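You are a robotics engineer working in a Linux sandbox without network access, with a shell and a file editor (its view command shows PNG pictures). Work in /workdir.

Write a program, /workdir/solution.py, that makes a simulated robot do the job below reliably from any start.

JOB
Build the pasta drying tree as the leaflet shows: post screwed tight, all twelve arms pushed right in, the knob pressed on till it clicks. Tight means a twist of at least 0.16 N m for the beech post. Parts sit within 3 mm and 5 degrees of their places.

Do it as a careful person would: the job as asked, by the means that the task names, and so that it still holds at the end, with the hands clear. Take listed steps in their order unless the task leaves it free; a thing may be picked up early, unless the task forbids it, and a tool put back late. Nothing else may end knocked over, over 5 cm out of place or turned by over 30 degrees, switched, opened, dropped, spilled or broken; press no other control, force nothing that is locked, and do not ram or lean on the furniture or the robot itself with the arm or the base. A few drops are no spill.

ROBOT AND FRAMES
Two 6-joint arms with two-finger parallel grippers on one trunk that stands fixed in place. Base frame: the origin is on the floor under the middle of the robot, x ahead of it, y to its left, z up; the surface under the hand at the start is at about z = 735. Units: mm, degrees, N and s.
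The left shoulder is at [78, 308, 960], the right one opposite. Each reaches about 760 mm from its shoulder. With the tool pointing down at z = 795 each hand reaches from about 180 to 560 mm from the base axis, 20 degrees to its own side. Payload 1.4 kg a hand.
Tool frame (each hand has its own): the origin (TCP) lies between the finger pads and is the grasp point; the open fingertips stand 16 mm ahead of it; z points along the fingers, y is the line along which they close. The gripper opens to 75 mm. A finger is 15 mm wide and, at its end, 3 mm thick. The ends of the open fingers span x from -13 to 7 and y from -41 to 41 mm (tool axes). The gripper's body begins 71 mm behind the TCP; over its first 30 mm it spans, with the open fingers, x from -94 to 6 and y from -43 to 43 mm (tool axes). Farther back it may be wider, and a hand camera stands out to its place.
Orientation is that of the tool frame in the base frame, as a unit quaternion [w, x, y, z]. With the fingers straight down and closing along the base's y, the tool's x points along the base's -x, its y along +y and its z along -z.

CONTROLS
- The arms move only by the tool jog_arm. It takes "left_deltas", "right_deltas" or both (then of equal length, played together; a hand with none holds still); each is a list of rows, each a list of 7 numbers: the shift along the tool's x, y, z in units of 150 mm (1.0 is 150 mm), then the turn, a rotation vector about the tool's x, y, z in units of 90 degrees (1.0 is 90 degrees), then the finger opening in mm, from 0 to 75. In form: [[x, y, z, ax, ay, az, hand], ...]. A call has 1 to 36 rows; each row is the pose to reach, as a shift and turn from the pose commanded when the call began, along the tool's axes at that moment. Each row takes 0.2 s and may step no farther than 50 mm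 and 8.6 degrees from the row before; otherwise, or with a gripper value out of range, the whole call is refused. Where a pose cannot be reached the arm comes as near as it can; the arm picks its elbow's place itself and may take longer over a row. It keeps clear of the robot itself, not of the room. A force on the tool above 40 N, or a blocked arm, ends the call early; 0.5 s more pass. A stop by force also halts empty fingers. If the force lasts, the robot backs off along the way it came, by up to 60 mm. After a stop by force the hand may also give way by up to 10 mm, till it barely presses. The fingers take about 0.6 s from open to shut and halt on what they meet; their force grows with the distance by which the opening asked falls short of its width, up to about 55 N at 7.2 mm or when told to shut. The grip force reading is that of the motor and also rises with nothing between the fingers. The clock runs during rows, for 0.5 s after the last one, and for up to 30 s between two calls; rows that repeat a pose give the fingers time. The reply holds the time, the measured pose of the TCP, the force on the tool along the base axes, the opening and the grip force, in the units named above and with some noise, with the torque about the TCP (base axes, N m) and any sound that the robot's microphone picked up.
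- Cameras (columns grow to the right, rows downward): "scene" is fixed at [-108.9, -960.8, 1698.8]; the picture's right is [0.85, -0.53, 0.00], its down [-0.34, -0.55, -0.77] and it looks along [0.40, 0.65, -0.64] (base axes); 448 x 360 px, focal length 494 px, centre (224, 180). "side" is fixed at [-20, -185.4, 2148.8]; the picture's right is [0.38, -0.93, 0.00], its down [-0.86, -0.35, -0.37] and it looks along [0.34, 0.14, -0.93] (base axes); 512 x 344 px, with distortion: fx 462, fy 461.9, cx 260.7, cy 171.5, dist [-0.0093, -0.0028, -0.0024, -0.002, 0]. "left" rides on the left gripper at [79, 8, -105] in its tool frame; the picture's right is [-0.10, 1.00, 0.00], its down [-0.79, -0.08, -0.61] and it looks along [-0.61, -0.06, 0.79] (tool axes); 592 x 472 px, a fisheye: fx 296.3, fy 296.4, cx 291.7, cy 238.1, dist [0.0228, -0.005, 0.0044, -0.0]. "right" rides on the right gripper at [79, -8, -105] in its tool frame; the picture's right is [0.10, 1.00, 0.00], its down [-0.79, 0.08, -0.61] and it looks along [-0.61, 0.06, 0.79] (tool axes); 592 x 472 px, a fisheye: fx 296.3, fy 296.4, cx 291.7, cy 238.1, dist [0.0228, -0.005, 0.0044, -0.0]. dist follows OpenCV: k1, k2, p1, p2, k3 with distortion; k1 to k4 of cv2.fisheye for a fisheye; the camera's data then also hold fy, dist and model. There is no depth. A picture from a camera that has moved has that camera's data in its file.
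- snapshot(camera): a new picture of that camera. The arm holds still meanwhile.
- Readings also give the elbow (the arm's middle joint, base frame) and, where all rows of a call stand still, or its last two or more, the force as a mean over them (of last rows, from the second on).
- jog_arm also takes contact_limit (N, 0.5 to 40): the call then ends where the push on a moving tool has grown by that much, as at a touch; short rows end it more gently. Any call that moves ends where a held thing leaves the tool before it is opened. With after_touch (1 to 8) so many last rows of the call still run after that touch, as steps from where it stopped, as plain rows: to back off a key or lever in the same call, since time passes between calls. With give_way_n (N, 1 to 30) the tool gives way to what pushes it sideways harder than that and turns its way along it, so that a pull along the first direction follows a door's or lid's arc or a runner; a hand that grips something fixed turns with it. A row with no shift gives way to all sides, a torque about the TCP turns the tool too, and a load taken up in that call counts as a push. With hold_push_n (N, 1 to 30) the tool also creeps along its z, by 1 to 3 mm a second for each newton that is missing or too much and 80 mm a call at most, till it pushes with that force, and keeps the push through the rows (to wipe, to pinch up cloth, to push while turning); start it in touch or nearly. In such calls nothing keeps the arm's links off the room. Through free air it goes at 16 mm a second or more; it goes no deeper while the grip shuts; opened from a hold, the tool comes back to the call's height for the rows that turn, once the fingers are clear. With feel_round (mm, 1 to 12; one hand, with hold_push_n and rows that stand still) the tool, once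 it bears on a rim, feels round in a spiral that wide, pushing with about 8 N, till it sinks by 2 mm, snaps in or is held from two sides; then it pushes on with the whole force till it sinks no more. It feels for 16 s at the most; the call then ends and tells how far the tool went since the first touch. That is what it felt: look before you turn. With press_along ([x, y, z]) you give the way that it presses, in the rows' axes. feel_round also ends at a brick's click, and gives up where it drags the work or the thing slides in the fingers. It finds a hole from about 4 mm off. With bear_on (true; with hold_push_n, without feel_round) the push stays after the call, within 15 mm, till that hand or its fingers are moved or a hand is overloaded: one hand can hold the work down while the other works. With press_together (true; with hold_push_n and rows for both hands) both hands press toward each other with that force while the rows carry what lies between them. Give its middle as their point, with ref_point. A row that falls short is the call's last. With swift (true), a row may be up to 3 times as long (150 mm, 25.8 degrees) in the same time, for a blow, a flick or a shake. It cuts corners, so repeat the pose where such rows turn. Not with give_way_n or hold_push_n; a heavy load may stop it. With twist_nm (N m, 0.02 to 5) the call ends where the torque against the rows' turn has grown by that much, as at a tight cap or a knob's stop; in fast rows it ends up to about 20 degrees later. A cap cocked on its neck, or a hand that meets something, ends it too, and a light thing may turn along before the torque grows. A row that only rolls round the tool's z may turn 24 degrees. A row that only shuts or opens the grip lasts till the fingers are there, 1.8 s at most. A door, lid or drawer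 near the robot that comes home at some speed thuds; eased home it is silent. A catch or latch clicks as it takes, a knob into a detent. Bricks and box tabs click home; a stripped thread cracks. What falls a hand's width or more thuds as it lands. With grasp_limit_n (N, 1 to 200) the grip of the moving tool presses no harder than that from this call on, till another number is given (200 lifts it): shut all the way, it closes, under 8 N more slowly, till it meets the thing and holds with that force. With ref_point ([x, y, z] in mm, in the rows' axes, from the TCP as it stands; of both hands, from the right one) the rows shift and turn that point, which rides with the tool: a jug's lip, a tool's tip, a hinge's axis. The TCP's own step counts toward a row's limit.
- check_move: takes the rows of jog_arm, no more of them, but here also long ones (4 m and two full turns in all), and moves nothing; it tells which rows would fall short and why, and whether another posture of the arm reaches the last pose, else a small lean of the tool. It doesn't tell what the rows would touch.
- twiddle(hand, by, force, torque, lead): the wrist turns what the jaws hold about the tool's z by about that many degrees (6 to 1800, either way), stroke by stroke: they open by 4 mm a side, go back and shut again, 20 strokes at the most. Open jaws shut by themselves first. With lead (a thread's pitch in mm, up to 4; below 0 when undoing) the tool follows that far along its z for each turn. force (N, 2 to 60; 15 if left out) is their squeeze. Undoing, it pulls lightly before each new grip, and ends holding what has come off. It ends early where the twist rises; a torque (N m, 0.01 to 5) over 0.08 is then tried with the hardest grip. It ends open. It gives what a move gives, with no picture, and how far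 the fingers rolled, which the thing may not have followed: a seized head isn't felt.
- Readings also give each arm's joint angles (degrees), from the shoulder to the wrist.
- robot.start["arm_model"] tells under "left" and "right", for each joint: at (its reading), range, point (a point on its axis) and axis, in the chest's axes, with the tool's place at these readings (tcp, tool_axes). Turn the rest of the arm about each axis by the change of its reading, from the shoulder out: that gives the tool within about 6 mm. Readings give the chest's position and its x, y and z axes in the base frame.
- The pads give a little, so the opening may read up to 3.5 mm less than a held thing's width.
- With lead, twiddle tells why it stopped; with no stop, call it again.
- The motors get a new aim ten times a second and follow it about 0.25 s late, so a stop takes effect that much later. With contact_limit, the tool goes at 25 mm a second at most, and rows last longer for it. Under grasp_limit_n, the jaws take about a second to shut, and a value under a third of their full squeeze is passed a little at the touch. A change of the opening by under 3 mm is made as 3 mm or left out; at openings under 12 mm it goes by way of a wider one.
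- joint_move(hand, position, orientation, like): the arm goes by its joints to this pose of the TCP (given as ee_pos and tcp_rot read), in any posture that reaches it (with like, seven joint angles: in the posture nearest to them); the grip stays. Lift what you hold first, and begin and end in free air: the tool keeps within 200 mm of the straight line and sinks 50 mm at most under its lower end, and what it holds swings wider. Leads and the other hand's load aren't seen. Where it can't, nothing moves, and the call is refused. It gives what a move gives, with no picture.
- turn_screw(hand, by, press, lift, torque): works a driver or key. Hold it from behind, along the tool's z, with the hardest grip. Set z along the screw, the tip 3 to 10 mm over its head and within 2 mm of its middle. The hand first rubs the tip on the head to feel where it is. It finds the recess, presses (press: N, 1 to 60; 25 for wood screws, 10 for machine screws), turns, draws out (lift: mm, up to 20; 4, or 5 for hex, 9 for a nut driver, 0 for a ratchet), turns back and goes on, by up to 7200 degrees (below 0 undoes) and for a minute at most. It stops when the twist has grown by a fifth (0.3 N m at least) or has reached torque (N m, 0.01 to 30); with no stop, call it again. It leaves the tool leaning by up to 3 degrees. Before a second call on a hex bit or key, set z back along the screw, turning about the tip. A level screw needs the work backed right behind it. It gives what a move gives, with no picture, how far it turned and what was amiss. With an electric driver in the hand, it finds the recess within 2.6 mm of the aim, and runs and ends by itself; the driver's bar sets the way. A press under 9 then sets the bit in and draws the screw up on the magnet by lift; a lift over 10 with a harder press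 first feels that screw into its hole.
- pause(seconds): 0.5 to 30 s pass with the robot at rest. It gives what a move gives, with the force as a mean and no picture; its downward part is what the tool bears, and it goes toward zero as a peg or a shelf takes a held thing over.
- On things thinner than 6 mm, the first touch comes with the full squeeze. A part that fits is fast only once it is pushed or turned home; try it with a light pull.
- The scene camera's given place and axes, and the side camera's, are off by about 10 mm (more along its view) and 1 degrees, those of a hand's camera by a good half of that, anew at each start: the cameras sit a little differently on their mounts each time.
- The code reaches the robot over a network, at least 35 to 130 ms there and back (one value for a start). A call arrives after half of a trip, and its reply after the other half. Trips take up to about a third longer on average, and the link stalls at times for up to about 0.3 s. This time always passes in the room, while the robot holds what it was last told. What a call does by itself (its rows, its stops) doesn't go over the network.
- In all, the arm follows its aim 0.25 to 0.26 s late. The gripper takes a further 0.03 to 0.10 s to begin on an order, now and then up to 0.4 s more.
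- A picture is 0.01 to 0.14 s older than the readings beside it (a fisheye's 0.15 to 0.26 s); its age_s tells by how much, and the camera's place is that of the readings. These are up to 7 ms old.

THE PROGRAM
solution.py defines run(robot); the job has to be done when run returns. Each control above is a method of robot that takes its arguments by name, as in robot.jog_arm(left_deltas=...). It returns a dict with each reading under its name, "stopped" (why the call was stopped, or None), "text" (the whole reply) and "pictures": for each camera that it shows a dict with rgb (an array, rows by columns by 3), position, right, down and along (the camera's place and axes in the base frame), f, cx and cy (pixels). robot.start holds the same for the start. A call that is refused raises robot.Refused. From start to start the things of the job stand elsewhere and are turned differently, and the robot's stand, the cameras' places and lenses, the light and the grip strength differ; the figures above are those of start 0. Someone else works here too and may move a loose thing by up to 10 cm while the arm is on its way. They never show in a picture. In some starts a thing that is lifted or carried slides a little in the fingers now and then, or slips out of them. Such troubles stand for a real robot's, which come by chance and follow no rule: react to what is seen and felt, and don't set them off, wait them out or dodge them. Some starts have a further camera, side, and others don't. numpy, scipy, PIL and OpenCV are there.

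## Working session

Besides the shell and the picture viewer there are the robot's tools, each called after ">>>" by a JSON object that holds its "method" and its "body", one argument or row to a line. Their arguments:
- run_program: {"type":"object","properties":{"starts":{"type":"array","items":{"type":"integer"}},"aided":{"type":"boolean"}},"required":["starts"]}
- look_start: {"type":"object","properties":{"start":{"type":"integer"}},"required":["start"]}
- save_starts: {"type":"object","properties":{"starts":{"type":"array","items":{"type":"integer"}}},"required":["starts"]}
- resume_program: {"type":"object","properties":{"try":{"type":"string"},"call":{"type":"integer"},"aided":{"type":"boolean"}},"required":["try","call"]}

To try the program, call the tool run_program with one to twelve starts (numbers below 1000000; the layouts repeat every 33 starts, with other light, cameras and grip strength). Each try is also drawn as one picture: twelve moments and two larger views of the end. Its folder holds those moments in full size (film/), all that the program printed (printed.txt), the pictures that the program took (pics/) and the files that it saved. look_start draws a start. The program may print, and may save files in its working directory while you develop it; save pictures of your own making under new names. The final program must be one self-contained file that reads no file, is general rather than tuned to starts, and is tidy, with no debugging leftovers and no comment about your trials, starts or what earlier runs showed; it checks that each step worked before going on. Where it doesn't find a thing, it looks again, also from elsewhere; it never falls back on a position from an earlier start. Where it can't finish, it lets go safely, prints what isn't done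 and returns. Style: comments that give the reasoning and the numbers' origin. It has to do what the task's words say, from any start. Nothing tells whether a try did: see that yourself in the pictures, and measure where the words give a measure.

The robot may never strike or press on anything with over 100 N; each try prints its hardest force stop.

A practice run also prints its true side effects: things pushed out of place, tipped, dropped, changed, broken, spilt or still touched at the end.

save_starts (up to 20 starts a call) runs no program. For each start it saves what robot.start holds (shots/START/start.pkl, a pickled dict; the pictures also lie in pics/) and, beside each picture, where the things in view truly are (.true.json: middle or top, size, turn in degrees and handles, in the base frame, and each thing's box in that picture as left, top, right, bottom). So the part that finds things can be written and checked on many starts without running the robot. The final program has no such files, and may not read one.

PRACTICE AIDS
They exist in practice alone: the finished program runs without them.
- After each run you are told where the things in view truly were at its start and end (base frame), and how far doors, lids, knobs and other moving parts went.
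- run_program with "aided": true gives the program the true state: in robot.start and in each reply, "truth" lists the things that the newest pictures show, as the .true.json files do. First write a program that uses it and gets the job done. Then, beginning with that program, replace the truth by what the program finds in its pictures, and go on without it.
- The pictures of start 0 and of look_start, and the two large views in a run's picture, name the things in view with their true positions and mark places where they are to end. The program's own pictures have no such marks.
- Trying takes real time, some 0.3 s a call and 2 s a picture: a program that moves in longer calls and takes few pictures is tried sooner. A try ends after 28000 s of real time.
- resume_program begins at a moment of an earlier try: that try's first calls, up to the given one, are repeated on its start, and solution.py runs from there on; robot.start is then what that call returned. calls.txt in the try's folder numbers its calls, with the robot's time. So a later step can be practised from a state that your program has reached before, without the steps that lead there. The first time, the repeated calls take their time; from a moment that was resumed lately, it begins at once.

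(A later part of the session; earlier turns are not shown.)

```bash
cd /workdir && python3 - <<'EOF'
from lay import truth
import numpy as np
for s in range(33):
    T=truth(s); o=f'{s:2d}'
    for side in (1,-1):
        d=[t for t in T if t['name']=='dowel arm' and t['centre'][1]*side>0]; c=np.array([t['centre'] for t in d]); o+=f" rack x{c[:,0].min():.0f}-{c[:,0].max():.0f} y{c[:,1].mean():5.0f} a{d[0]['yaw']:4.0f}"
    for t in T:
        c=np.array(t['centre'])
        if t['name']=='beech post':
            a=np.radians(t['yaw']-90); o+=f" post {c[0]:.0f},{c[1]:5.0f} minx {c[0]-125*abs(np.cos(a))*(t['tilt']>45)-22:.0f}"
        if t['name']=='red top knob': o+=f" knob {c[0]:.0f},{c[1]:5.0f} ax{t['yaw']-90:5.0f}"
        if t['name']=='marble foot': o+=f" foot {c[0]:.0f},{c[1]:5.0f}"
    print(o)
EOF
```

```text
 0 rack x522-607 y  275 a -27 rack x449-458 y -403 a  -3 foot 317,  -64 post 346,   97 minx 231 knob 336, -198 ax -200
 1 rack x550-550 y  305 a   0 rack x550-550 y -305 a   0 foot 568,  -23 post 384,   99 minx 274 knob 417,  -95 ax   31
 2 rack x512-554 y  237 a -13 rack x390-436 y -392 a  14 foot 415, -137 post 422,   88 minx 378 knob 246, -135 ax -172
 3 rack x479-556 y  371 a -24 rack x313-346 y -295 a -10 foot 465,   -9 post 336,   72 minx 190 knob 259,  -54 ax -213
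 4 rack x527-546 y  342 a   5 rack x570-594 y -260 a  -7 foot 468,   10 post 485,  180 minx 390 knob 438, -146 ax   51
 5 rack x555-599 y  372 a -13 rack x329-385 y -269 a  17 foot 428,    3 post 309,  168 minx 287 knob 281,  -80 ax -207
 6 rack x479-533 y  382 a -16 rack x375-483 y -300 a -34 foot 386,   37 post 319,  168 minx 258 knob 320, -104 ax -114
 7 rack x432-446 y  337 a   4 rack x317-339 y -338 a   7 foot 479,   44 post 304,   78 minx 164 knob 320, -165 ax   63
 8 rack x406-425 y  441 a   1 rack x343-396 y -240 a  16 foot 281,   75 post 322,  314 minx 220 knob 399,  -69 ax   23
 9 rack x502-529 y  258 a   7 rack x448-485 y -377 a -11 foot 627,   13 post 461,  110 minx 349 knob 397, -198 ax  -41
10 rack x526-556 y  440 a -10 rack x493-505 y -142 a   3 foot 599,  165 post 434,  298 minx 399 knob 349,   34 ax -216
11 rack x266-286 y  369 a  -6 rack x366-415 y -295 a -15 foot 486,   90 post 249,   94 minx 126 knob 273, -101 ax -227
12 rack x527-548 y  312 a  -6 rack x442-449 y -239 a  -2 foot 563,  -10 post 495,  147 minx 369 knob 363,  -36 ax  -78
13 rack x526-559 y  174 a -15 rack x335-451 y -384 a  38 foot 565,  -69 post 432,   59 minx 403 knob 335, -172 ax   62
14 rack x396-404 y  316 a  -2 rack x254-307 y -237 a -16 foot 498,   97 post 297,  180 minx 243 knob 211,  -65 ax -134
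15 rack x511-528 y  345 a   5 rack x419-519 y -329 a -32 foot 562,   49 post 411,   91 minx 282 knob 556, -155 ax -232
16 rack x456-529 y  206 a -23 rack x366-398 y -438 a -10 foot 476, -109 post 337,  103 minx 304 knob 465, -245 ax   19
17 rack x523-606 y  359 a  26 rack x445-550 y -285 a  33 foot 527,  117 post 351,  216 minx 329 knob 437,  -91 ax   26
18 rack x396-401 y  266 a  -1 rack x431-508 y -372 a -24 foot 535, -108 post 385,   66 minx 363 knob 320, -114 ax   83
19 rack x484-519 y  409 a   9 rack x327-394 y -264 a  21 foot 514,  117 post 459,  262 minx 325 knob 421,  -56 ax  -72
20 rack x494-540 y  391 a -14 rack x351-461 y -272 a  35 foot 330,  113 post 391,  229 minx 248 knob 334,  -88 ax -256
21 rack x446-560 y  320 a  37 rack x407-476 y -218 a  21 foot 513,   29 post 306,  121 minx 231 knob 300, -205 ax  -49
22 rack x485-536 y  216 a  16 rack x435-465 y -379 a   9 foot 476,  -67 post 280,  -74 minx 221 knob 439, -210 ax -200
23 rack x432-437 y  182 a  -2 rack x394-395 y -328 a   0 foot 475,  -70 post 345,   41 minx 282 knob 316, -140 ax  -59
24 rack x528-613 y  364 a  27 rack x469-477 y -304 a   3 foot 530,   16 post 339,   36 minx 197 knob 334, -127 ax  -62
25 rack x546-577 y  210 a -10 rack x441-561 y -330 a  39 foot 501,  -62 post 294,   78 minx 219 knob 310, -104 ax -246
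26 rack x280-288 y  308 a   2 rack x393-506 y -287 a -37 foot 472,  -29 post 419,  165 minx 382 knob 246,  -66 ax -249
27 rack x425-485 y  286 a  17 rack x426-469 y -252 a -13 foot 557,   35 post 397,  156 minx 296 knob 227, -100 ax -151
28 rack x324-407 y  234 a -26 rack x341-392 y -377 a  16 foot 496,  -86 post 349,  -67 minx 222 knob 326, -194 ax  -87
29 rack x515-539 y  264 a   7 rack x395-491 y -390 a -30 foot 558,  -99 post 518,  119 minx 373 knob 389, -184 ax   19
30 rack x547-604 y  414 a -17 rack x425-456 y -227 a  -9 foot 324,   87 post 421,  303 minx 287 knob 501,  -39 ax  -21
31 rack x410-441 y  326 a   9 rack x379-421 y -332 a  13 foot 338,  -18 post 421,  158 minx 390 knob 333, -154 ax -204
32 rack x499-517 y  358 a   5 rack x422-505 y -280 a -26 foot 563,   14 post 483,  215 minx 344 knob 413,   40 ax   73
```

```bash
cd /workdir && python3 - <<'EOF'
from sub import sub
sub(3,'''FINGER_BALLS = np.array([[2, 2, 13, 4], [-7, 2, 13, 4], [0, 3, 1, 5],''','''FINGER_BALLS = np.array([[3, 1.5, 13, 3], [-4, 1.5, 13, 3], [0, 3, 1, 5],''')
sub(3,'''SLAB, UPPER_ARM_R = np.array([178.0, 443, 867]), 58.0''','''SLAB_MIDDLE, SLAB_HALF, UPPER_ARM_R = 832 * Z, np.array([178.0, 443, 35]), 58.0''')
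sub(3,'''outside = np.concatenate([centres[..., :1], abs(centres[..., 1:2]), centres[..., 2:]], -1) - SLAB''','''outside = abs(centres - SLAB_MIDDLE) - SLAB_HALF''')
sub(3,'''        for size in np.linspace(0.3, 2, 120):
            count = 1 + (len(tries) % 2)
            lean = size * (spread * self.random.normal(size=(count, 6)) - [4, 12, 8, 0, 0, 0])
            stations = np.linspace(start, goal, count + 2)[1:-1] + lean
            tries.append([start, *np.clip(stations, LOWEST + [4, 4, 22, 4, 10, 4], HIGHEST - 10), goal])
''','''        for size in np.linspace(0.3, 2, 300):
            t = np.sort(self.random.beta(0.7, 0.7, (1 + len(tries) % 3, 1)), 0)
            lean = spread * self.random.normal(size=(len(t), 6)) - [4, 12, 8, 0, 0, 0]
            stations = start + t * (goal - start) + size * (0.15 + 3.4 * t * (1 - t)) * lean
            tries.append([start, *np.clip(stations, LOWEST + [4, 4, 22, 4, 10, 4], HIGHEST - 4), goal])
''')
sub(3,'''            # 20 mm is asked on the way, for cut corners and lag; near the ends only what they have.
            t = np.linspace(0, 1, len(path))
            wanted = np.minimum(20, np.minimum(ends[0] - 2 + 60 * t, ends[1] - 2 + 60 * (1 - t)))
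''','''            # 20 mm is asked on the way, for cut corners and lag; near the ends only what they have.
            run = np.r_[0, np.cumsum(norm(np.diff(path, axis=0)))]
            wanted = np.minimum(20, np.minimum(ends[0] + run / 2, ends[1] + (run[-1] - run) / 2) - 2)
''')
sub(3,'''    # ---- calls
''','''    def within_reach(self, arm, path, width=None):
        """A joint path, cut short where it nears a joint's stop or the robot itself."""
        path = through(path, 4)
        room = np.minimum(leeway(path) - 1, self.own_room(arm, path, self.hand_balls(arm, width)))
        return path[:np.argmax(np.r_[room, -np.inf] < min(0, room[0] - 2))]

    # ---- calls
''')
sub(4,'''        self.glide({arm: shifted(arm.tool(), by * Z) for arm in arms}, STEADY, relative=True)
''','''        paths = {arm: self.line(arm, shifted(arm.tool(), by * Z), relative=True) for arm in arms}
        self.play({arm: self.rows(arm, self.within_reach(arm, path), STEADY) for arm, path in paths.items()})
''')
sub(4,'''            moves[arm] = ([(arm.read, arm.grip)] + [(arm.read, opening)] * 3
                          + self.rows(arm, self.line(arm, backed(arm.tool(), HOVER), arm.read), BRISK, opening))
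''','''            path = self.within_reach(arm, self.line(arm, backed(arm.tool(), HOVER), arm.read), opening)
            moves[arm] = [(arm.read, arm.grip)] + [(arm.read, opening)] * 3 + self.rows(arm, path, BRISK, opening)
''')
sub(6,'''        """The frame at the mouth of the hole that this hand fills next: z out of it, x down."""
        holes = [self.tree.pose @ hole_frame(self.level, half) for half in (0, 1)]
        return max(holes, key=lambda hole: arm.side * hole[1, 2]) @ frame(p=POST_R * Z)
''','''        """The frame at the mouth of the hole that this hand fills next: z out of it, x down.

        For the high holes it is rolled, so that the fingers point forwards and the arm reaches.
        """
        holes = [self.tree.pose @ hole_frame(self.level, half) for half in (0, 1)]
        roll = spin(2, arm.side * ROLL * self.level)
        return max(holes, key=lambda hole: arm.side * hole[1, 2]) @ frame(roll, POST_R * Z)
''')
sub(5,'''END_FOR_END =''','''ROLL = 7.0
END_FOR_END =''')
sub(6,"np.arange(45, 110, 15), (-15, 0, 15), [10.5], (0, 180))","np.arange(45, 110, 15), (-15, 0, 15), [11], (0, 180))")
EOF
cat > hs.sh <<'EOF'
#!/bin/bash
cd /workdir; ./hh.sh ${EXP:-h1.py} ${@:-$(seq 0 32)} > /tmp/all.txt 2>&1
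python3 - <<'E'
import re,collections
D=collections.defaultdict(dict)
for l in open('/tmp/all.txt'):
    m=re.match(r'\[(\d+)\] (WARN \w+|route short by) (\S+)(.*)',l)
    if m:
        k=m[2].split()[-1] if 'WARN' in m[2] else 'route'; v=float(m[3]); w=re.findall(r"'(\w+)'",m[4]); 
        if k not in D[int(m[1])] or v<D[int(m[1])][k][0]: D[int(m[1])][k]=(round(v),'/'.join(w[1:]))
    m=re.match(r'(\d+) (FAIL.*|robot s .*)',l)
    if m: D[int(m[1])][m[2][:4]]=m[2].replace('robot s ','').replace('Mishap','')[:130]
    if 'Error' in l: print(l)
for s in sorted(D):
    if len(D[s])>1: print(s,*[f'{k}{v}' if isinstance(v,tuple) else v for k,v in D[s].items()])
print('times',[int(D[s]['robo'].split()[0]) for s in sorted(D) if 'robo' in D[s]])
E
EOF
chmod +x hs.sh; ./hs.sh
```

```text
0 leeway(-110, 'turn_tree/withdraw') 1021 pics 103 cpu 5.7
1 leeway(-109, 'turn_tree/withdraw') 1006 pics 101 cpu 4.5
2 leeway(-110, 'turn_tree/withdraw') 736 pics 104 cpu 4.9
3 route(-1, '') leeway(-110, 'line_up/travel') 1121 pics 122 cpu 8.3
4 route(0, '') leeway(-110, 'turn_tree/withdraw') 728 pics 104 cpu 7.2
5 leeway(-110, 'line_up/travel') 1054 pics 109 cpu 6.8
6 leeway(-109, 'turn_tree/withdraw') 1010 pics 102 cpu 7.5
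7 route(-3, '') leeway(-110, 'turn_tree/withdraw') 1107 pics 119 cpu 7.3
8 route(-9, '') leeway(-109, 'turn_tree/withdraw') 1059 pics 107 cpu 9.5
9 leeway(-110, 'line_up/travel') 734 pics 100 cpu 5.0
10 FAIL ('the post is out of reach') ['assemble', 'screw_post'] 0 80 pics 11 cpu 1.9
11 leeway(-110, 'turn_tree/withdraw') 1120 pics 119 cpu 6.3
12 route(0, '') leeway(-110, 'push_level/bear') 717 pics 101 cpu 7.4
13 route(-3, '') leeway(-110, 'turn_tree/withdraw') 712 pics 101 cpu 5.7
14 leeway(-110, 'turn_tree/withdraw') 1132 pics 122 cpu 8.5
15 leeway(-110, 'fit_level/push_level') 721 pics 101 cpu 5.7
16 leeway(-110, 'turn_tree/withdraw') 730 pics 103 cpu 6.7
17 leeway(-110, 'turn_tree/withdraw') 725 pics 103 cpu 5.6
18 route(-4, '') leeway(-110, 'turn_tree/withdraw') 1008 pics 100 cpu 7.4
19 leeway(-110, 'turn_tree/withdraw') 1059 pics 106 cpu 6.6
20 leeway(-110, 'turn_tree/withdraw') 1023 pics 103 cpu 7.2
21 route(-4, '') leeway(-110, 'push_level/bear') 741 pics 104 cpu 10.5
22 leeway(-110, 'push_level/bear') 1035 pics 104 cpu 5.6
23 leeway(-110, 'turn_tree/withdraw') 725 pics 100 cpu 6.3
24 leeway(-110, 'fit_level/push_level') 718 pics 101 cpu 5.4
25 leeway(-110, 'turn_tree/withdraw') 720 pics 104 cpu 5.7
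26 route(-1, '') leeway(-110, 'turn_tree/withdraw') 843 pics 122 cpu 8.0
27 leeway(-110, 'turn_tree/withdraw') 1326 pics 103 cpu 5.6
28 leeway(-110, 'push_level/turn_tree') 1006 pics 115 cpu 6.3
29 leeway(-110, 'push_level/turn_tree') 766 pics 106 cpu 6.6
30 route(-1, '') leeway(-110, 'turn_tree/withdraw') 1041 pics 107 cpu 8.3
31 leeway(-110, 'fit_level/push_level') 716 pics 101 cpu 4.7
32 leeway(-110, 'push_level/bear') 727 pics 104 cpu 7.4
times [1021, 1006, 736, 1121, 728, 1054, 1010, 1107, 1059, 734, 80, 1120, 717, 712, 1132, 721, 730, 725, 1008, 1059, 1023, 741, 1035, 725, 718, 720, 843, 1326, 1006, 766, 1041, 716, 727]
```

```bash
cd /workdir && sed -i 's/roll = spin(2, arm.side \* ROLL \* self.level)/roll = spin(2, -arm.side * ROLL * self.level)/' src/p6_arms.py && ./hs.sh; cat > h2.py <<'EOF'
def dry(job):
    sr=job.stroke_range
    try: job.assemble()
    except Mishap: pass
    print(job.spot, place(job.tree.pose))
    for arm in job.arms:
        turns = np.arange(150, -151, -15)
        tools = frame(spin(2, turns), place(job.tree.pose)) @ STROKE_GRASP
        q = arm.rough_reading_for(tools)
        print(arm.name, turns, leeway(q).round(), job.clearance(arm,q,[job.tree],75,False,(),True).round(),sep='\n')
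EOF
./hh.sh h2.py 10 | cut -c1-200
```

```text
0 route(-2, '') 430 pics 103 cpu 5.8
3 route(-1, '') 530 pics 122 cpu 8.8
4 route(0, '') 427 pics 104 cpu 5.6
7 route(-3, '') 527 pics 119 cpu 7.7
8 route(-9, '') 459 pics 107 cpu 5.7
10 FAIL ('the post is out of reach') ['assemble', 'screw_post'] 0 80 pics 11 cpu 2.0
12 route(0, '') 419 pics 101 cpu 5.0
13 route(-3, '') 409 pics 101 cpu 4.8
18 route(-4, '') 422 pics 100 cpu 6.4
21 route(-4, '') 440 pics 104 cpu 7.6
26 route(-1, '') 544 pics 122 cpu 7.4
30 route(-1, '') 451 pics 107 cpu 6.9
times [430, 410, 428, 530, 427, 461, 423, 527, 459, 423, 80, 532, 419, 409, 544, 422, 420, 428, 422, 461, 429, 440, 420, 416, 417, 431, 544, 431, 491, 447, 451, 414, 432]
[10] plan knob 69.45 ('right', array([ 300., -120.,  735.]), array([ 0.48, -0.35, -0.81]), array([ 0.  ,  0.79, -0.62]))
[10] post plan 71.76 ('left', (140, 19.0, 100))
[10] viewpoint 105 55 0 11.36 [(20.000175633060213, 15)]
[10] post off [  0.  -0. -10.  -0.  -0.  -0.]
[10] viewpoint 60 70 0 30.6 [(20.000175633060213, 15), (105.00013809712601, 80)]
[10] post off [ 0. -0. -7. -0. -0. -0.]
[10] post off [ 0. -0.  0. -0. -0. -0.]
[10] rise 0.0
[380. 130. 735.] [353.86 118.36 759.  ]
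left
[ 150  135  120  105   90   75   60   45   30   15    0  -15  -30  -45  -60  -75  -90 -105 -120 -135 -150]
[-110. -110. -110.  -50.  -45.  -37.  -25.   -3.   18.   26.   15.    8.    6.    7.   13.   23.   18.    4.  -23.  -36.  -45.]
[17. 12.  5. 27. 50. 50. 50. 46. 37. 29. 25. 30. 37. 46. 45. 37. 37. 37. 41. 50. 50.]
right
[ 150  135  120  105   90   75   60   45   30   15    0  -15  -30  -45  -60  -75  -90 -105 -120 -135 -150]
[-110.   -7.   18.   29.   44.   39.   35.   36.   43.   39.   26.   18. -110. -110. -110. -110. -110. -110. -110. -110. -110.]
[ 82.  50.  46.  48.  50.  50.  50.  46.  37.  29.  25.  29. 114.  71.  40.  18.   6.   7.  18.  15.   5.]
10 robot s 80 pics 11 cpu 2.0
```

```bash
cd /workdir && python3 - <<'EOF'
from sub import sub
sub(5,'''        arm = max(self.arms, key=lambda arm: (arm.grip == 0, ranges[arm]))
        helper, (span, start) = self.other(arm), ranges[arm]
        if span < 40:
            raise Mishap("the post is out of reach")
        begin = frame(spin(2, start), place(tree.pose)) @ STROKE_GRASP
        if arm.grip:
''','''        arm = max(self.arms, key=lambda arm: ranges[arm][0] + 25 * (arm.grip == 0))
        helper, (span, start) = self.other(arm), ranges[arm]
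        if span < 40:
            raise Mishap("the post is out of reach")
        if helper.grip == 0:
            self.withdraw(helper)
        begin = frame(spin(2, start), place(tree.pose)) @ STROKE_GRASP
        if arm.grip:
            self.rest(helper)
''')
EOF
./hs.sh 10 13 21 25; python3 build.py
```

```text
13 route(-3, '') 409 pics 101 cpu 4.6
21 route(-4, '') 440 pics 104 cpu 6.3
times [441, 409, 440, 431]
```

>>> {"method": "run_program", "body": {
  "starts": [0,6,9,3,14,11],
  "aided": true
}}

```text
start 0: the program ran to its end; ended at 380 s after 238 calls; force stops 1, the hardest at 44 N; side effects: none; picture: runs/013_start0/film.png
truly, at the start (base frame, mm): marble foot middle [317.0, -64.0, 752.0], turned 160.0 degrees; dowel arm middle [607.0, 360.0, 757.0], turned -27.0 degrees; dowel arm middle [590.0, 326.0, 757.0], turned -27.0 degrees; dowel arm middle [573.0, 292.0, 757.0], turned -27.0 degrees; dowel arm middle [556.0, 258.0, 757.0], turned -27.0 degrees; dowel arm middle [539.0, 224.0, 757.0], turned -27.0 degrees; dowel arm middle [522.0, 190.0, 757.0], turned -27.0 degrees; dowel arm middle [458.0, -308.0, 757.0], turned -3.0 degrees; dowel arm middle [456.0, -346.0, 757.0], turned -3.0 degrees; dowel arm middle [455.0, -384.0, 757.0], turned -3.0 degrees; dowel arm middle [453.0, -422.0, 757.0], turned -3.0 degrees; dowel arm middle [451.0, -460.0, 757.0], turned -3.0 degrees; dowel arm middle [449.0, -498.0, 757.0], turned -3.0 degrees; beech post middle [346.0, 97.0, 766.0], turned -48.0 degrees; red top knob middle [336.0, -198.0, 751.0], turned -110.0 degrees; arm holder middle [454.0, -403.0, 746.0], turned -93.0 degrees
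truly, at the end (base frame, mm): marble foot middle [372.0, -6.0, 752.0], turned -17.0 degrees; dowel arm middle [608.0, 360.0, 757.0], turned -27.0 degrees; dowel arm middle [591.0, 326.0, 757.0], turned -27.0 degrees; dowel arm middle [577.0, 291.0, 757.0], turned -27.0 degrees; dowel arm middle [326.0, 111.0, 750.0], turned -102.0 degrees; dowel arm middle [429.0, 49.0, 880.0], turned -136.0 degrees; dowel arm middle [449.0, 12.0, 856.0], turned -167.0 degrees; dowel arm middle [294.0, -25.0, 856.0], turned 13.0 degrees; dowel arm middle [316.0, -63.0, 880.0], turned 46.0 degrees; dowel arm middle [350.0, -82.0, 905.0], turned 74.0 degrees; dowel arm middle [456.0, -423.0, 757.0], turned -2.0 degrees; dowel arm middle [454.0, -460.0, 757.0], turned -2.0 degrees; dowel arm middle [452.0, -498.0, 757.0], turned -2.0 degrees; beech post middle [372.0, -6.0, 884.0], turned 15.0 degrees; red top knob middle [315.0, 242.0, 757.0], turned 91.0 degrees; arm holder middle [457.0, -404.0, 746.0], turned -92.0 degrees
Trouble: a hand met something on its way to a grasp.
Trouble: the tree was not found.
Trouble: the tree was not found.

start 6: the program ran to its end; ended at 54 s after 41 calls; force stops 0; side effects: pt knob is still touched; picture: runs/013_start6/film.png
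truly, at the start (base frame, mm): marble foot middle [386.0, 37.0, 752.0], turned 96.0 degrees; dowel arm middle [533.0, 473.0, 757.0], turned -16.0 degrees; dowel arm middle [522.0, 437.0, 757.0], turned -16.0 degrees; dowel arm middle [511.0, 400.0, 757.0], turned -16.0 degrees; dowel arm middle [501.0, 364.0, 757.0], turned -16.0 degrees; dowel arm middle [490.0, 327.0, 757.0], turned -16.0 degrees; dowel arm middle [479.0, 291.0, 757.0], turned -16.0 degrees; dowel arm middle [483.0, -222.0, 757.0], turned -34.0 degrees; dowel arm middle [461.0, -253.0, 757.0], turned -34.0 degrees; dowel arm middle [440.0, -284.0, 757.0], turned -34.0 degrees; dowel arm middle [418.0, -316.0, 757.0], turned -34.0 degrees; dowel arm middle [397.0, -347.0, 757.0], turned -34.0 degrees; dowel arm middle [375.0, -378.0, 757.0], turned -34.0 degrees; beech post middle [319.0, 168.0, 766.0], turned 18.0 degrees; red top knob middle [320.0, -104.0, 751.0], turned -24.0 degrees; arm holder middle [429.0, -300.0, 746.0], turned -124.0 degrees
truly, at the end (base frame, mm): marble foot middle [386.0, 37.0, 752.0], turned 96.0 degrees; dowel arm middle [533.0, 473.0, 757.0], turned -16.0 degrees; dowel arm middle [522.0, 437.0, 757.0], turned -16.0 degrees; dowel arm middle [511.0, 400.0, 757.0], turned -16.0 degrees; dowel arm middle [501.0, 364.0, 757.0], turned -16.0 degrees; dowel arm middle [490.0, 327.0, 757.0], turned -16.0 degrees; dowel arm middle [479.0, 291.0, 757.0], turned -16.0 degrees; dowel arm middle [483.0, -222.0, 757.0], turned -34.0 degrees; dowel arm middle [461.0, -253.0, 757.0], turned -34.0 degrees; dowel arm middle [440.0, -284.0, 757.0], turned -34.0 degrees; dowel arm middle [418.0, -316.0, 757.0], turned -34.0 degrees; dowel arm middle [397.0, -347.0, 757.0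], turned -34.0 degrees; dowel arm middle [375.0, -378.0, 757.0], turned -34.0 degrees; beech post middle [319.0, 168.0, 766.0], turned 18.0 degrees; red top knob middle [287.0, -196.0, 771.0], turned -143.0 degrees; arm holder middle [429.0, -300.0, 746.0], turned -124.0 degrees
Trouble: the knob is not where it was.
Trouble: an arm was stopped on its way.
Trouble: an arm was stopped on its way.

start 9: the program ran to its end; ended at 521 s after 324 calls; force stops 3, the hardest at 47 N; side effects: pt arm3 is still touched; pt arm11 is still touched; picture: runs/013_start9/film.png
truly, at the start (base frame, mm): marble foot middle [627.0, 13.0, 752.0], turned -5.0 degrees; dowel arm middle [502.0, 352.0, 757.0], turned 7.0 degrees; dowel arm middle [507.0, 314.0, 757.0], turned 7.0 degrees; dowel arm middle [512.0, 276.0, 757.0], turned 7.0 degrees; dowel arm middle [517.0, 239.0, 757.0], turned 7.0 degrees; dowel arm middle [522.0, 201.0, 757.0], turned 7.0 degrees; dowel arm middle [529.0, 164.0, 757.0], turned 7.0 degrees; dowel arm middle [485.0, -284.0, 757.0], turned -11.0 degrees; dowel arm middle [478.0, -321.0, 757.0], turned -11.0 degrees; dowel arm middle [471.0, -358.0, 757.0], turned -11.0 degrees; dowel arm middle [463.0, -395.0, 757.0], turned -11.0 degrees; dowel arm middle [456.0, -433.0, 757.0], turned -11.0 degrees; dowel arm middle [448.0, -470.0, 757.0], turned -11.0 degrees; beech post middle [461.0, 110.0, 757.0], turned 46.0 degrees; red top knob middle [397.0, -198.0, 751.0], turned 49.0 degrees; arm holder middle [467.0, -377.0, 746.0], turned -101.0 degrees
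truly, at the end (base frame, mm): marble foot middle [427.0, -63.0, 752.0], turned 90.0 degrees; dowel arm middle [497.0, 352.0, 757.0], turned 8.0 degrees; dowel arm middle [502.0, 315.0, 757.0], turned 8.0 degrees; dowel arm middle [402.0, 30.0, 916.0], turned -74.0 degrees; dowel arm middle [402.0, -17.0, 765.0], turned -150.0 degrees; dowel arm middle [483.0, -7.0, 880.0], turned -135.0 degrees; dowel arm middle [503.0, -42.0, 856.0], turned -165.0 degrees; dowel arm middle [350.0, -84.0, 856.0], turned 15.0 degrees; dowel arm middle [407.0, -140.0, 905.0], turned 75.0 degrees; dowel arm middle [513.0, -351.0, 757.0], turned -14.0 degrees; dowel arm middle [506.0, -370.0, 757.0], turned -15.0 degrees; dowel arm middle [455.0, -156.0, 923.0], turned 105.0 degrees; dowel arm middle [504.0, -401.0, 758.0], turned -25.0 degrees; beech post middle [427.0, -64.0, 884.0], turned -163.0 degrees; red top knob middle [298.0, -301.0, 757.0], turned -86.0 degrees; post holder middle [376.0, 83.0, 746.0], turned -83.0 degrees
Trouble: the foot slipped out of the right hand.
Trouble: the tree got out of place.
Trouble: the tree is not where it was.

start 3: the program ran to its end; ended at 230 s after 132 calls; force stops 2, the hardest at 40 N; side effects: none; picture: runs/013_start3/film.png
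truly, at the start (base frame, mm): marble foot middle [465.0, -9.0, 752.0], turned -140.0 degrees; dowel arm middle [556.0, 458.0, 757.0], turned -24.0 degrees; dowel arm middle [541.0, 423.0, 757.0], turned -24.0 degrees; dowel arm middle [525.0, 388.0, 757.0], turned -24.0 degrees; dowel arm middle [510.0, 354.0, 757.0], turned -24.0 degrees; dowel arm middle [494.0, 319.0, 757.0], turned -24.0 degrees; dowel arm middle [479.0, 284.0, 757.0], turned -24.0 degrees; dowel arm middle [346.0, -201.0, 757.0], turned -10.0 degrees; dowel arm middle [339.0, -239.0, 757.0], turned -10.0 degrees; dowel arm middle [333.0, -276.0, 757.0], turned -10.0 degrees; dowel arm middle [326.0, -313.0, 757.0], turned -10.0 degrees; dowel arm middle [320.0, -351.0, 757.0], turned -10.0 degrees; dowel arm middle [313.0, -388.0, 757.0], turned -10.0 degrees; beech post middle [336.0, 72.0, 757.0], turned 96.0 degrees; red top knob middle [259.0, -54.0, 751.0], turned -123.0 degrees; post holder middle [222.0, 207.0, 746.0], turned -98.0 degrees
truly, at the end (base frame, mm): marble foot middle [485.0, -4.0, 752.0], turned 169.0 degrees; dowel arm middle [556.0, 458.0, 757.0], turned -24.0 degrees; dowel arm middle [541.0, 423.0, 757.0], turned -24.0 degrees; dowel arm middle [525.0, 388.0, 757.0], turned -24.0 degrees; dowel arm middle [510.0, 354.0, 757.0], turned -24.0 degrees; dowel arm middle [494.0, 319.0, 757.0], turned -24.0 degrees; dowel arm middle [479.0, 284.0, 757.0], turned -24.0 degrees; dowel arm middle [346.0, -201.0, 757.0], turned -10.0 degrees; dowel arm middle [339.0, -239.0, 757.0], turned -10.0 degrees; dowel arm middle [333.0, -276.0, 757.0], turned -10.0 degrees; dowel arm middle [326.0, -313.0, 757.0], turned -10.0 degrees; dowel arm middle [320.0, -351.0, 757.0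], turned -10.0 degrees; dowel arm middle [313.0, -388.0, 757.0], turned -10.0 degrees; beech post middle [485.0, -4.0, 888.0], turned 99.0 degrees; red top knob middle [502.0, -239.0, 757.0], turned 130.0 degrees; arm holder middle [329.0, -295.0, 746.0], turned -100.0 degrees
Trouble: the right hand missed the knob.
Trouble: the foot did not slide to its place.
Trouble: the left hand missed the post.

start 14: the program ran to its end; ended at 477 s after 279 calls; force stops 0; side effects: pt arm4 is still touched; pt arm9 is still touched; picture: runs/013_start14/film.png
truly, at the start (base frame, mm): marble foot middle [498.0, 97.0, 752.0], turned -5.0 degrees; dowel arm middle [404.0, 411.0, 757.0], turned -2.0 degrees; dowel arm middle [403.0, 373.0, 757.0], turned -2.0 degrees; dowel arm middle [401.0, 335.0, 757.0], turned -2.0 degrees; dowel arm middle [399.0, 297.0, 757.0], turned -2.0 degrees; dowel arm middle [398.0, 259.0, 757.0], turned -2.0 degrees; dowel arm middle [396.0, 221.0, 757.0], turned -2.0 degrees; dowel arm middle [307.0, -146.0, 757.0], turned -16.0 degrees; dowel arm middle [297.0, -182.0, 757.0], turned -16.0 degrees; dowel arm middle [286.0, -219.0, 757.0], turned -16.0 degrees; dowel arm middle [275.0, -255.0, 757.0], turned -16.0 degrees; dowel arm middle [265.0, -292.0, 757.0], turned -16.0 degrees; dowel arm middle [254.0, -328.0, 757.0], turned -16.0 degrees; beech post middle [297.0, 180.0, 757.0], turned -165.0 degrees; red top knob middle [211.0, -65.0, 751.0], turned -44.0 degrees; post holder middle [234.0, 168.0, 746.0], turned -92.0 degrees
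truly, at the end (base frame, mm): marble foot middle [394.0, 27.0, 752.0], turned -112.0 degrees; dowel arm middle [405.0, 401.0, 757.0], turned -2.0 degrees; dowel arm middle [401.0, 363.0, 757.0], turned -2.0 degrees; dowel arm middle [397.0, 325.0, 757.0], turned -2.0 degrees; dowel arm middle [374.0, 156.0, 908.0], turned -77.0 degrees; dowel arm middle [377.0, 84.0, 765.0], turned -143.0 degrees; dowel arm middle [454.0, 81.0, 856.0], turned -139.0 degrees; dowel arm middle [335.0, -26.0, 856.0], turned -138.0 degrees; dowel arm middle [370.0, -48.0, 881.0], turned -108.0 degrees; dowel arm middle [426.0, -106.0, 905.0], turned -78.0 degrees; dowel arm middle [272.0, -257.0, 757.0], turned -16.0 degrees; dowel arm middle [262.0, -293.0, 757.0], turned -16.0 degrees; dowel arm middle [252.0, -329.0, 757.0], turned -16.0 degrees; beech post middle [394.0, 27.0, 884.0], turned 44.0 degrees; red top knob middle [479.0, -215.0, 757.0], turned 12.0 degrees; arm holder middle [387.0, 306.0, 746.0], turned -93.0 degrees
Trouble: the knob slipped out of the right hand.
Trouble: the left hand missed the dowel.
Trouble: the tree is not where it was.

start 11: the program ran to its end; ended at 444 s after 260 calls; force stops 2, the hardest at 49 N; side effects: none; picture: runs/013_start11/film.png
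truly, at the start (base frame, mm): marble foot middle [486.0, 90.0, 752.0], turned -95.0 degrees; dowel arm middle [286.0, 463.0, 757.0], turned -6.0 degrees; dowel arm middle [282.0, 426.0, 757.0], turned -6.0 degrees; dowel arm middle [278.0, 388.0, 757.0], turned -6.0 degrees; dowel arm middle [274.0, 350.0, 757.0], turned -6.0 degrees; dowel arm middle [270.0, 312.0, 757.0], turned -6.0 degrees; dowel arm middle [266.0, 274.0, 757.0], turned -6.0 degrees; dowel arm middle [415.0, -204.0, 757.0], turned -15.0 degrees; dowel arm middle [405.0, -240.0, 757.0], turned -15.0 degrees; dowel arm middle [395.0, -277.0, 757.0], turned -15.0 degrees; dowel arm middle [386.0, -314.0, 757.0], turned -15.0 degrees; dowel arm middle [376.0, -350.0, 757.0], turned -15.0 degrees; dowel arm middle [366.0, -387.0, 757.0], turned -15.0 degrees; beech post middle [249.0, 94.0, 766.0], turned -54.0 degrees; red top knob middle [273.0, -101.0, 751.0], turned -137.0 degrees; post holder middle [237.0, 162.0, 746.0], turned -100.0 degrees
truly, at the end (base frame, mm): marble foot middle [389.0, 36.0, 752.0], turned -3.0 degrees; dowel arm middle [441.0, 96.0, 856.0], turned -131.0 degrees; dowel arm middle [282.0, 426.0, 757.0], turned -6.0 degrees; dowel arm middle [278.0, 388.0, 757.0], turned -6.0 degrees; dowel arm middle [274.0, 350.0, 757.0], turned -6.0 degrees; dowel arm middle [423.0, 413.0, 741.0], turned -90.0 degrees; dowel arm middle [410.0, 118.0, 880.0], turned 75.0 degrees; dowel arm middle [334.0, -23.0, 856.0], turned 46.0 degrees; dowel arm middle [371.0, -42.0, 880.0], turned 77.0 degrees; dowel arm middle [424.0, -276.0, 757.0], turned -15.0 degrees; dowel arm middle [424.0, -295.0, 757.0], turned -15.0 degrees; dowel arm middle [422.0, -311.0, 760.0], turned -20.0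 degrees; dowel arm middle [418.0, -323.0, 763.0], turned -21.0 degrees; beech post middle [389.0, 36.0, 884.0], turned 48.0 degrees; red top knob middle [458.0, 281.0, 757.0], turned -123.0 degrees; arm holder middle [419.0, -294.0, 746.0], turned -105.0 degrees
Trouble: the foot did not slide to its place.
Trouble: a hand met something on its way to a grasp.
Trouble: no way to move the dowel.
```

View /workdir/runs/013_start0/film.png

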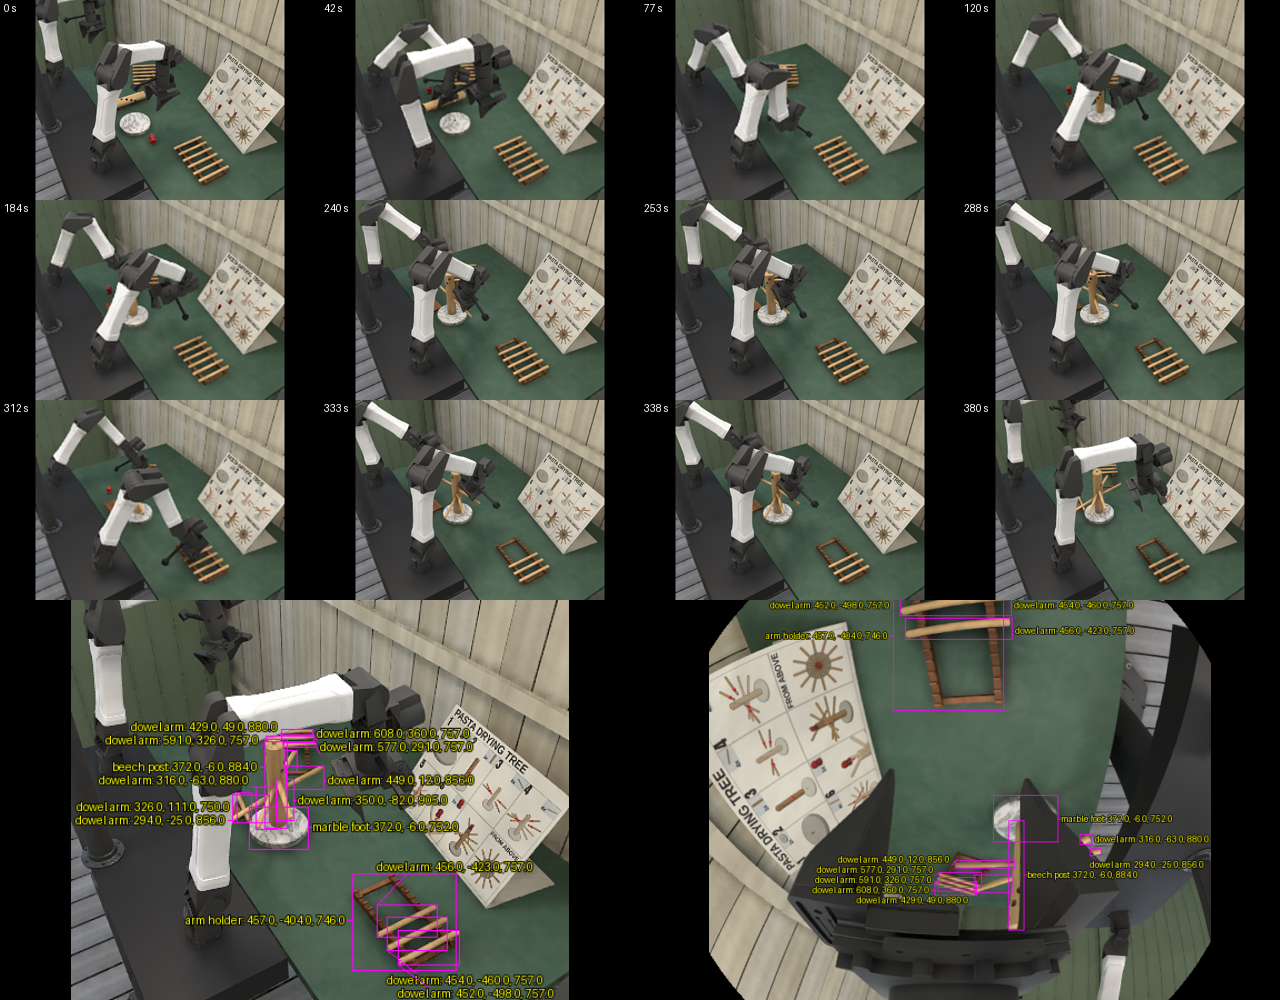

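```bash
cd /workdir; cat > lg.sh <<'EOF'
#!/bin/bash
# lg.sh rundir from to [regex to exclude]
awk -v a=$2 -v b=$3 '{ if (match($0,/^\[[0-9]+\]/)) n=substr($0,2,RLENGTH-2)+0; if (n>=a && n<=b) print }' /workdir/runs/$1/dbg.txt | grep -vE "${4:-^XXX}" | sed -E 's/ +/ /g; s/\[ /[/g; s/ \]/]/g; s/array//g; s/dowel arm/d/g' | cut -c1-${W:-210}
EOF
chmod +x lg.sh; grep -E "CHECKP|MISHAP|level done|facing|veins" runs/013_start0/dbg.txt | cut -c1-150
```

```text
[54] CHECKPOINT mounted
[60] veins -4.0 0.9 0.1 0.51
[63] veins -8.0 0.85 0.13 0.02
[66] veins -4.0 0.91 0.12 0.48
[69] veins -4.0 0.89 0.15 0.5
[72] veins -4.0 0.88 0.14 0.55
[75] veins -4.0 0.9 0.14 0.46
[78] veins -8.0 0.85 0.18 0.01
[81] veins -6.0 0.88 0.17 0.27
[84] veins -6.0 0.84 0.18 0.0
[87] veins -44.0 0.42 0.27 -0.15
[87] facing 4.1 -10.9
[89] CHECKPOINT level0
[106] CHECKPOINT lined0
[130] level done [352.21  -0.27 759.  ] 14.06
[130] CHECKPOINT level1
[147] CHECKPOINT lined1
[171] level done [366.64  -2.05 758.18] 13.24
[171] CHECKPOINT level2
[191] CHECKPOINT lined2
[209] level done [374.89  -4.36 757.46] 14.87
[209] CHECKPOINT level3
[213] MISHAP elf.fetch_dowels()
[226] MISHAP Traceback (most recent call last):
[238] MISHAP Traceback (most recent call last):
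```

```bash
cd /workdir && W=250 ./lg.sh 013_start0 95 130 "see . (dowel|knob)" | sed -E 's/marbl\[[^]]*\] //; s/ red t\[[^]]*\]//'
```

```text
[95] play l rows=2 t=228.2 at [495.8 205.2 760.9] lag [1. -0.1 -0.8 -0.1 -0. 0.3] F [-0.2 -0.4 0.] w 10.8 {'grasp_limit_n': 200} 
[95] play r rows=2 t=228.2 at [431.2 -309.1 760.3] lag [0.6 -0. -0.8 0.1 0. 0.1] F [-0.5 0.3 2.9] w 10.8 {'grasp_limit_n': 200} 
[96] play l rows=5 t=230.0 at [496.1 205.2 804.4] lag [0.9 -0.1 0.7 -0. -0.1 0.2] F [0.7 1.1 -1.4] w 10.8 
[96] play r rows=5 t=230.0 at [430.6 -309.1 803.4] lag [1.3 -0.1 1.2 0.1 -0.1 0.1] F [-0.1 0. -2.4] w 10.8 
[97] TRUTH dowel[523,190,800,-26,0] dowel[457,-308,799,-3,1] beech[336,5,884,95,0]
[99] play l rows=10 t=232.9 at [326.9 179.5 860.4] lag [-0.2 -1.4 0.6 -0.4 -0. -0.7] F [1.1 0.2 -1.6] w 10.8 
[99] play r rows=10 t=232.9 at [349.9 -166.7 860.] lag [0.3 0.9 0.3 0.4 -0.2 0.4] F [1.1 1.2 0.1] w 10.8 
[100] TRUTH dowel[328,149,855,-85,1] dowel[346,-138,855,94,2] beech[336,5,884,95,0]
[100] see l tree n=112 share=0.83 m=16 res=0.23 [0.4 -3.72 1.31 -0.33 -0.68 0.49 0.01]
[100] tip left [4.48 -3. 48.17]
[101] see r tree n=94 share=0.87 m=6 res=0.29 [-0.09 2.54 0.47 0.18 -0.16 0.21 -0.01]
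[101] tip right [4.46 -1.4 47.16]
[102] play l rows=5 t=234.9 at [324. 145.3 864.4] lag [1.6 -1. -0.5 -0.1 -0.2 0.3] F [-2.8 0.7 -0.5] w 10.8 
[102] play r rows=5 t=234.9 at [348.4 -132.6 864.4] lag [2.1 0.6 -0.3 -0. -0.2 0.1] F [-2. -0.7 -0.1] w 10.8 
[103] TRUTH dowel[325,113,860,-86,1] dowel[344,-103,860,95,1] beech[336,5,884,95,0]
[103] see l tree n=120 share=0.96 m=2 res=0.25 [0.18 -0.71 -0.04 0.02 -0.14 -0.19 -0.04]
[103] tip left [-1.17 3.68 12.12]
[104] see r tree n=91 share=0.93 m=1 res=0.23 [0.21 0.4 -0.24 -0.06 -0.03 -0.02 -0.01]
[104] tip right [-1.27 -2.34 11.95]
[105] play l rows=4 t=236.7 at [327.1 138.2 862.8] lag [1.4 -1.4 0.4 0.1 -0.4 0.4] F [-2.6 1.1 0.9] w 10.8 
[105] play r rows=4 t=236.7 at [349.5 -124.6 864.4] lag [1.8 0.4 -0.7 -0.3 -0.2 -0.2] F [-1.6 -0.2 0.] w 10.8 
[106] play l rows=2 t=237.7 at [328.3 136.9 864.1] lag [0.4 -0.7 0.6 0.2 -0.3 0.4] F [0.6 1.3 -0.7] w 10.8 
[106] CHECKPOINT lined0
[106] lined [([0.07, -1.07, 3.19]), ([-1.47, 0.46, 3.29])]
[107] TRUTH dowel[330,104,859,-86,0] dowel[346,-95,860,95,1] beech[336,5,884,95,0]
[108] play l rows=5 t=239.5 at [327.9 132.4 864.8] lag [2.2 -6.2 2.4 -1.5 -0.4 -0.3] F [2.7 -0.3 -2.2] w 10.8 
[108] play r rows=5 t=239.5 at [348. -119.1 863.9] lag [1.4 5.1 2. 1.5 0. 0.3] F [2.2 0.4 -1.2] w 10.8 
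[108] touch [([-0.98, 0.45, -1.22]), ([-1.08, -0.97, -2.24])]
[109] TRUTH dowel[330,101,860,-86,0] dowel[344,-90,859,95,1] beech[336,5,884,95,0]
[110] play l rows=22 t=244.7 at [331.2 121.2 867.5] lag [-0.4 1.6 0.6 0.4 -0.1 -0.3] F [0.6 -1.5 -4.] w 10.8 
[110] play r rows=22 t=244.7 at [349.4 -107.5 867.2] lag [-0.1 -3. -0.5 -0.9 -0.2 -0.1] F [-0.9 -0.1 -3.] w 10.8 
[110] felt [([-8.38, -1.36, -12.78]), ([-9.74, 0.23, -13.79])]
[111] TRUTH dowel[331,87,862,-87,2] dowel[344,-77,862,96,2] beech[336,5,884,95,0]
[112] play l rows=4 t=246.2 at [329.1 115. 867.1] lag [0. 0.7 -2.9 0.9 0.2 0.2] F [-2.3 5.5 2.1] w 10.8 
[112] play r rows=4 t=246.2 at [346.9 -103. 865.6] lag [0.4 -0.3 -2.2 -1. -0.1 0.1] F [-2. -6.5 2.4] w 10.8 
[112] force 0 [([-4.51, 0.5 , -18.72]), ([-3.99, -0.18, -18.42])]
[113] TRUTH dowel[331,84,862,-86,2] dowel[343,-74,861,95,1] beech[336,5,884,95,0]
[114] play l rows=4 t=247.8 at [329. 114.6 868.] lag [3.4 -7.6 0.4 -1.7 -0.7 -0.7] F [-2. 6.1 -0.4] w 10.8 
[114] play r rows=4 t=247.8 at [346.9 -102.2 866.8] lag [1.5 7.4 0.2 1.7 -0.5 0.7] F [-1.6 -8.9 2.] w 10.8 
[114] force 4 [([-4.94, 0.55, -19.1]), ([-4.69, -0.37, -19.25])]
[115] TRUTH dowel[331,84,862,-86,2] dowel[343,-74,861,95,2] beech[336,5,884,95,0]
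[116] play l rows=4 t=249.3 at [329.3 113.8 868.] lag [6.2 -15.4 5.1 -4.1 -1.8 -1.5] F [0.2 10.7 3.1] w 10.8 
[116] play r rows=4 t=249.3 at [347.1 -101.8 867.1] lag [2.1 15.5 3.8 4.1 -0.8 1.4] F [0.7 -10.8 2.5] w 10.8 
[116] force 8 [([-4.8 , 0.56, -19.95]), ([-4.85, -0.21, -19.58])]
[118] play l rows=4 t=251.0 at [329.3 113.3 868.1] lag [9. -23.4 9.9 -6.3 -2.7 -2.5] F [-4.4 12.6 -0.3] w 10.8 
[118] play r rows=4 t=251.0 at [347.3 -101.2 867.6] lag [2.5 23.2 7.5 6.4 -1. 2.2] F [1.7 -9.8 1.2] w 10.8 
[118] force 12 [([-5.14, 0.61, -20.44]), ([-5.63, -0.07, -20.16])]
[119] TRUTH dowel[331,84,861,-86,2] dowel[343,-74,861,95,2] beech[336,5,884,95,0]
[120] play l rows=4 t=252.5 at [329.3 112.7 868.2] lag [11.6 -31.1 15. -8.4 -3.4 -3.5] F [0. 12.9 -1.] w 10.8 
[120] play r rows=4 t=252.5 at [346.8 -100.4 868.] lag [3.5 30.5 11.6 8.6 -1.5 3.2] F [0.9 -13.8 0.9] w 10.8 
[120] force 16 [([-5.76, 0.79, -21.09]), ([-6.29, -0.15, -21.07])]
[122] play l rows=4 t=254.1 at [329.9 111.8 869.] lag [14.5 -42.4 22.6 -11.7 -4.5 -5.] F [0.3 17.7 -3.1] w 10.8 
[122] play r rows=4 t=254.1 at [346.9 -99.3 868.1] lag [3.8 41.3 18.7 11.9 -1.7 4.4] F [-0.7 -18.5 -0.3] w 10.8 
[122] force 22 [([-6.7 , 0.5 , -22.04]), ([-6.72, -0.32, -22.14])]
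[123] TRUTH dowel[331,84,862,-86,2] dowel[343,-74,861,95,2] beech[336,5,884,95,0]
[124] play l rows=5 t=255.8 at [328.4 114.3 867.] lag [0.8 1.4 -2.8 0.4 -0.2 0.2] F [-3. 1.7 1.5] w 10.8 
[124] play r rows=5 t=255.8 at [346.4 -102.4 865.6] lag [0.9 -0.9 -2.2 -0.5 -0.5 0.1] F [-2.7 -3.1 1.2] w 10.8 
[124] relaxed [([-3.58, 1.35, -19.36]), ([-3.15, -0.72, -19.05])]
[125] TRUTH dowel[331,84,861,-86,2] dowel[343,-74,861,95,1] beech[336,5,884,95,0]
[125] see l tree n=106 share=0.88 m=1 res=0.26 [-0.16 -2.26 -0.06 0.01 0.07 0.84 -0.]
[125] tip left [-1.91 -0.27 -14.16]
[126] see r tree n=96 share=0.97 m=9 res=0.25 [-0.31 3.15 -0.04 0.05 0.05 0.21 0.04]
[126] tip right [0.23 -0.18 -15.01]
[127] play l rows=11 t=259.1 at [381.5 106.2 867.9] lag [-1.8 2.9 -0.2 0.2 0.7 0.] F [-3.5 1.4 -4.6] w 10.8 
[127] play r rows=11 t=259.1 at [322. -103.5 866.1] lag [-3.7 0.2 -0.9 -0.4 0.1 0.6] F [-0.7 -2.8 0.] w 10.8 
[128] play l rows=9 t=261.7 at [390.7 133.8 919.5] lag [-0.5 4.1 -1.4 1.2 0.5 0.1] F [0.5 -0.3 -2.7] w 28.8 
[128] play r rows=9 t=261.7 at [314. -133.2 914.8] lag [-1.5 -2.9 0.8 -1.4 0.1 -0.1] F [-0.4 -0.1 -1.2] w 28.8 
[129] TRUTH dowel[373,77,856,-106,2] dowel[329,-77,856,74,2] beech[351,0,884,76,0]
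[129] see l tree n=211 share=0.90 m=4 res=0.20 [1.18 -0.26 1.43 -0.07 -0.41 -0.29 -0.04]
[130] see r tree n=214 share=0.92 m=9 res=0.29 [4.24 -1.36 0.44 -0.04 -0.1 -0.02 0.02]
[130] level done [352.21 -0.27 759.] 14.06
[130] CHECKPOINT level1
```

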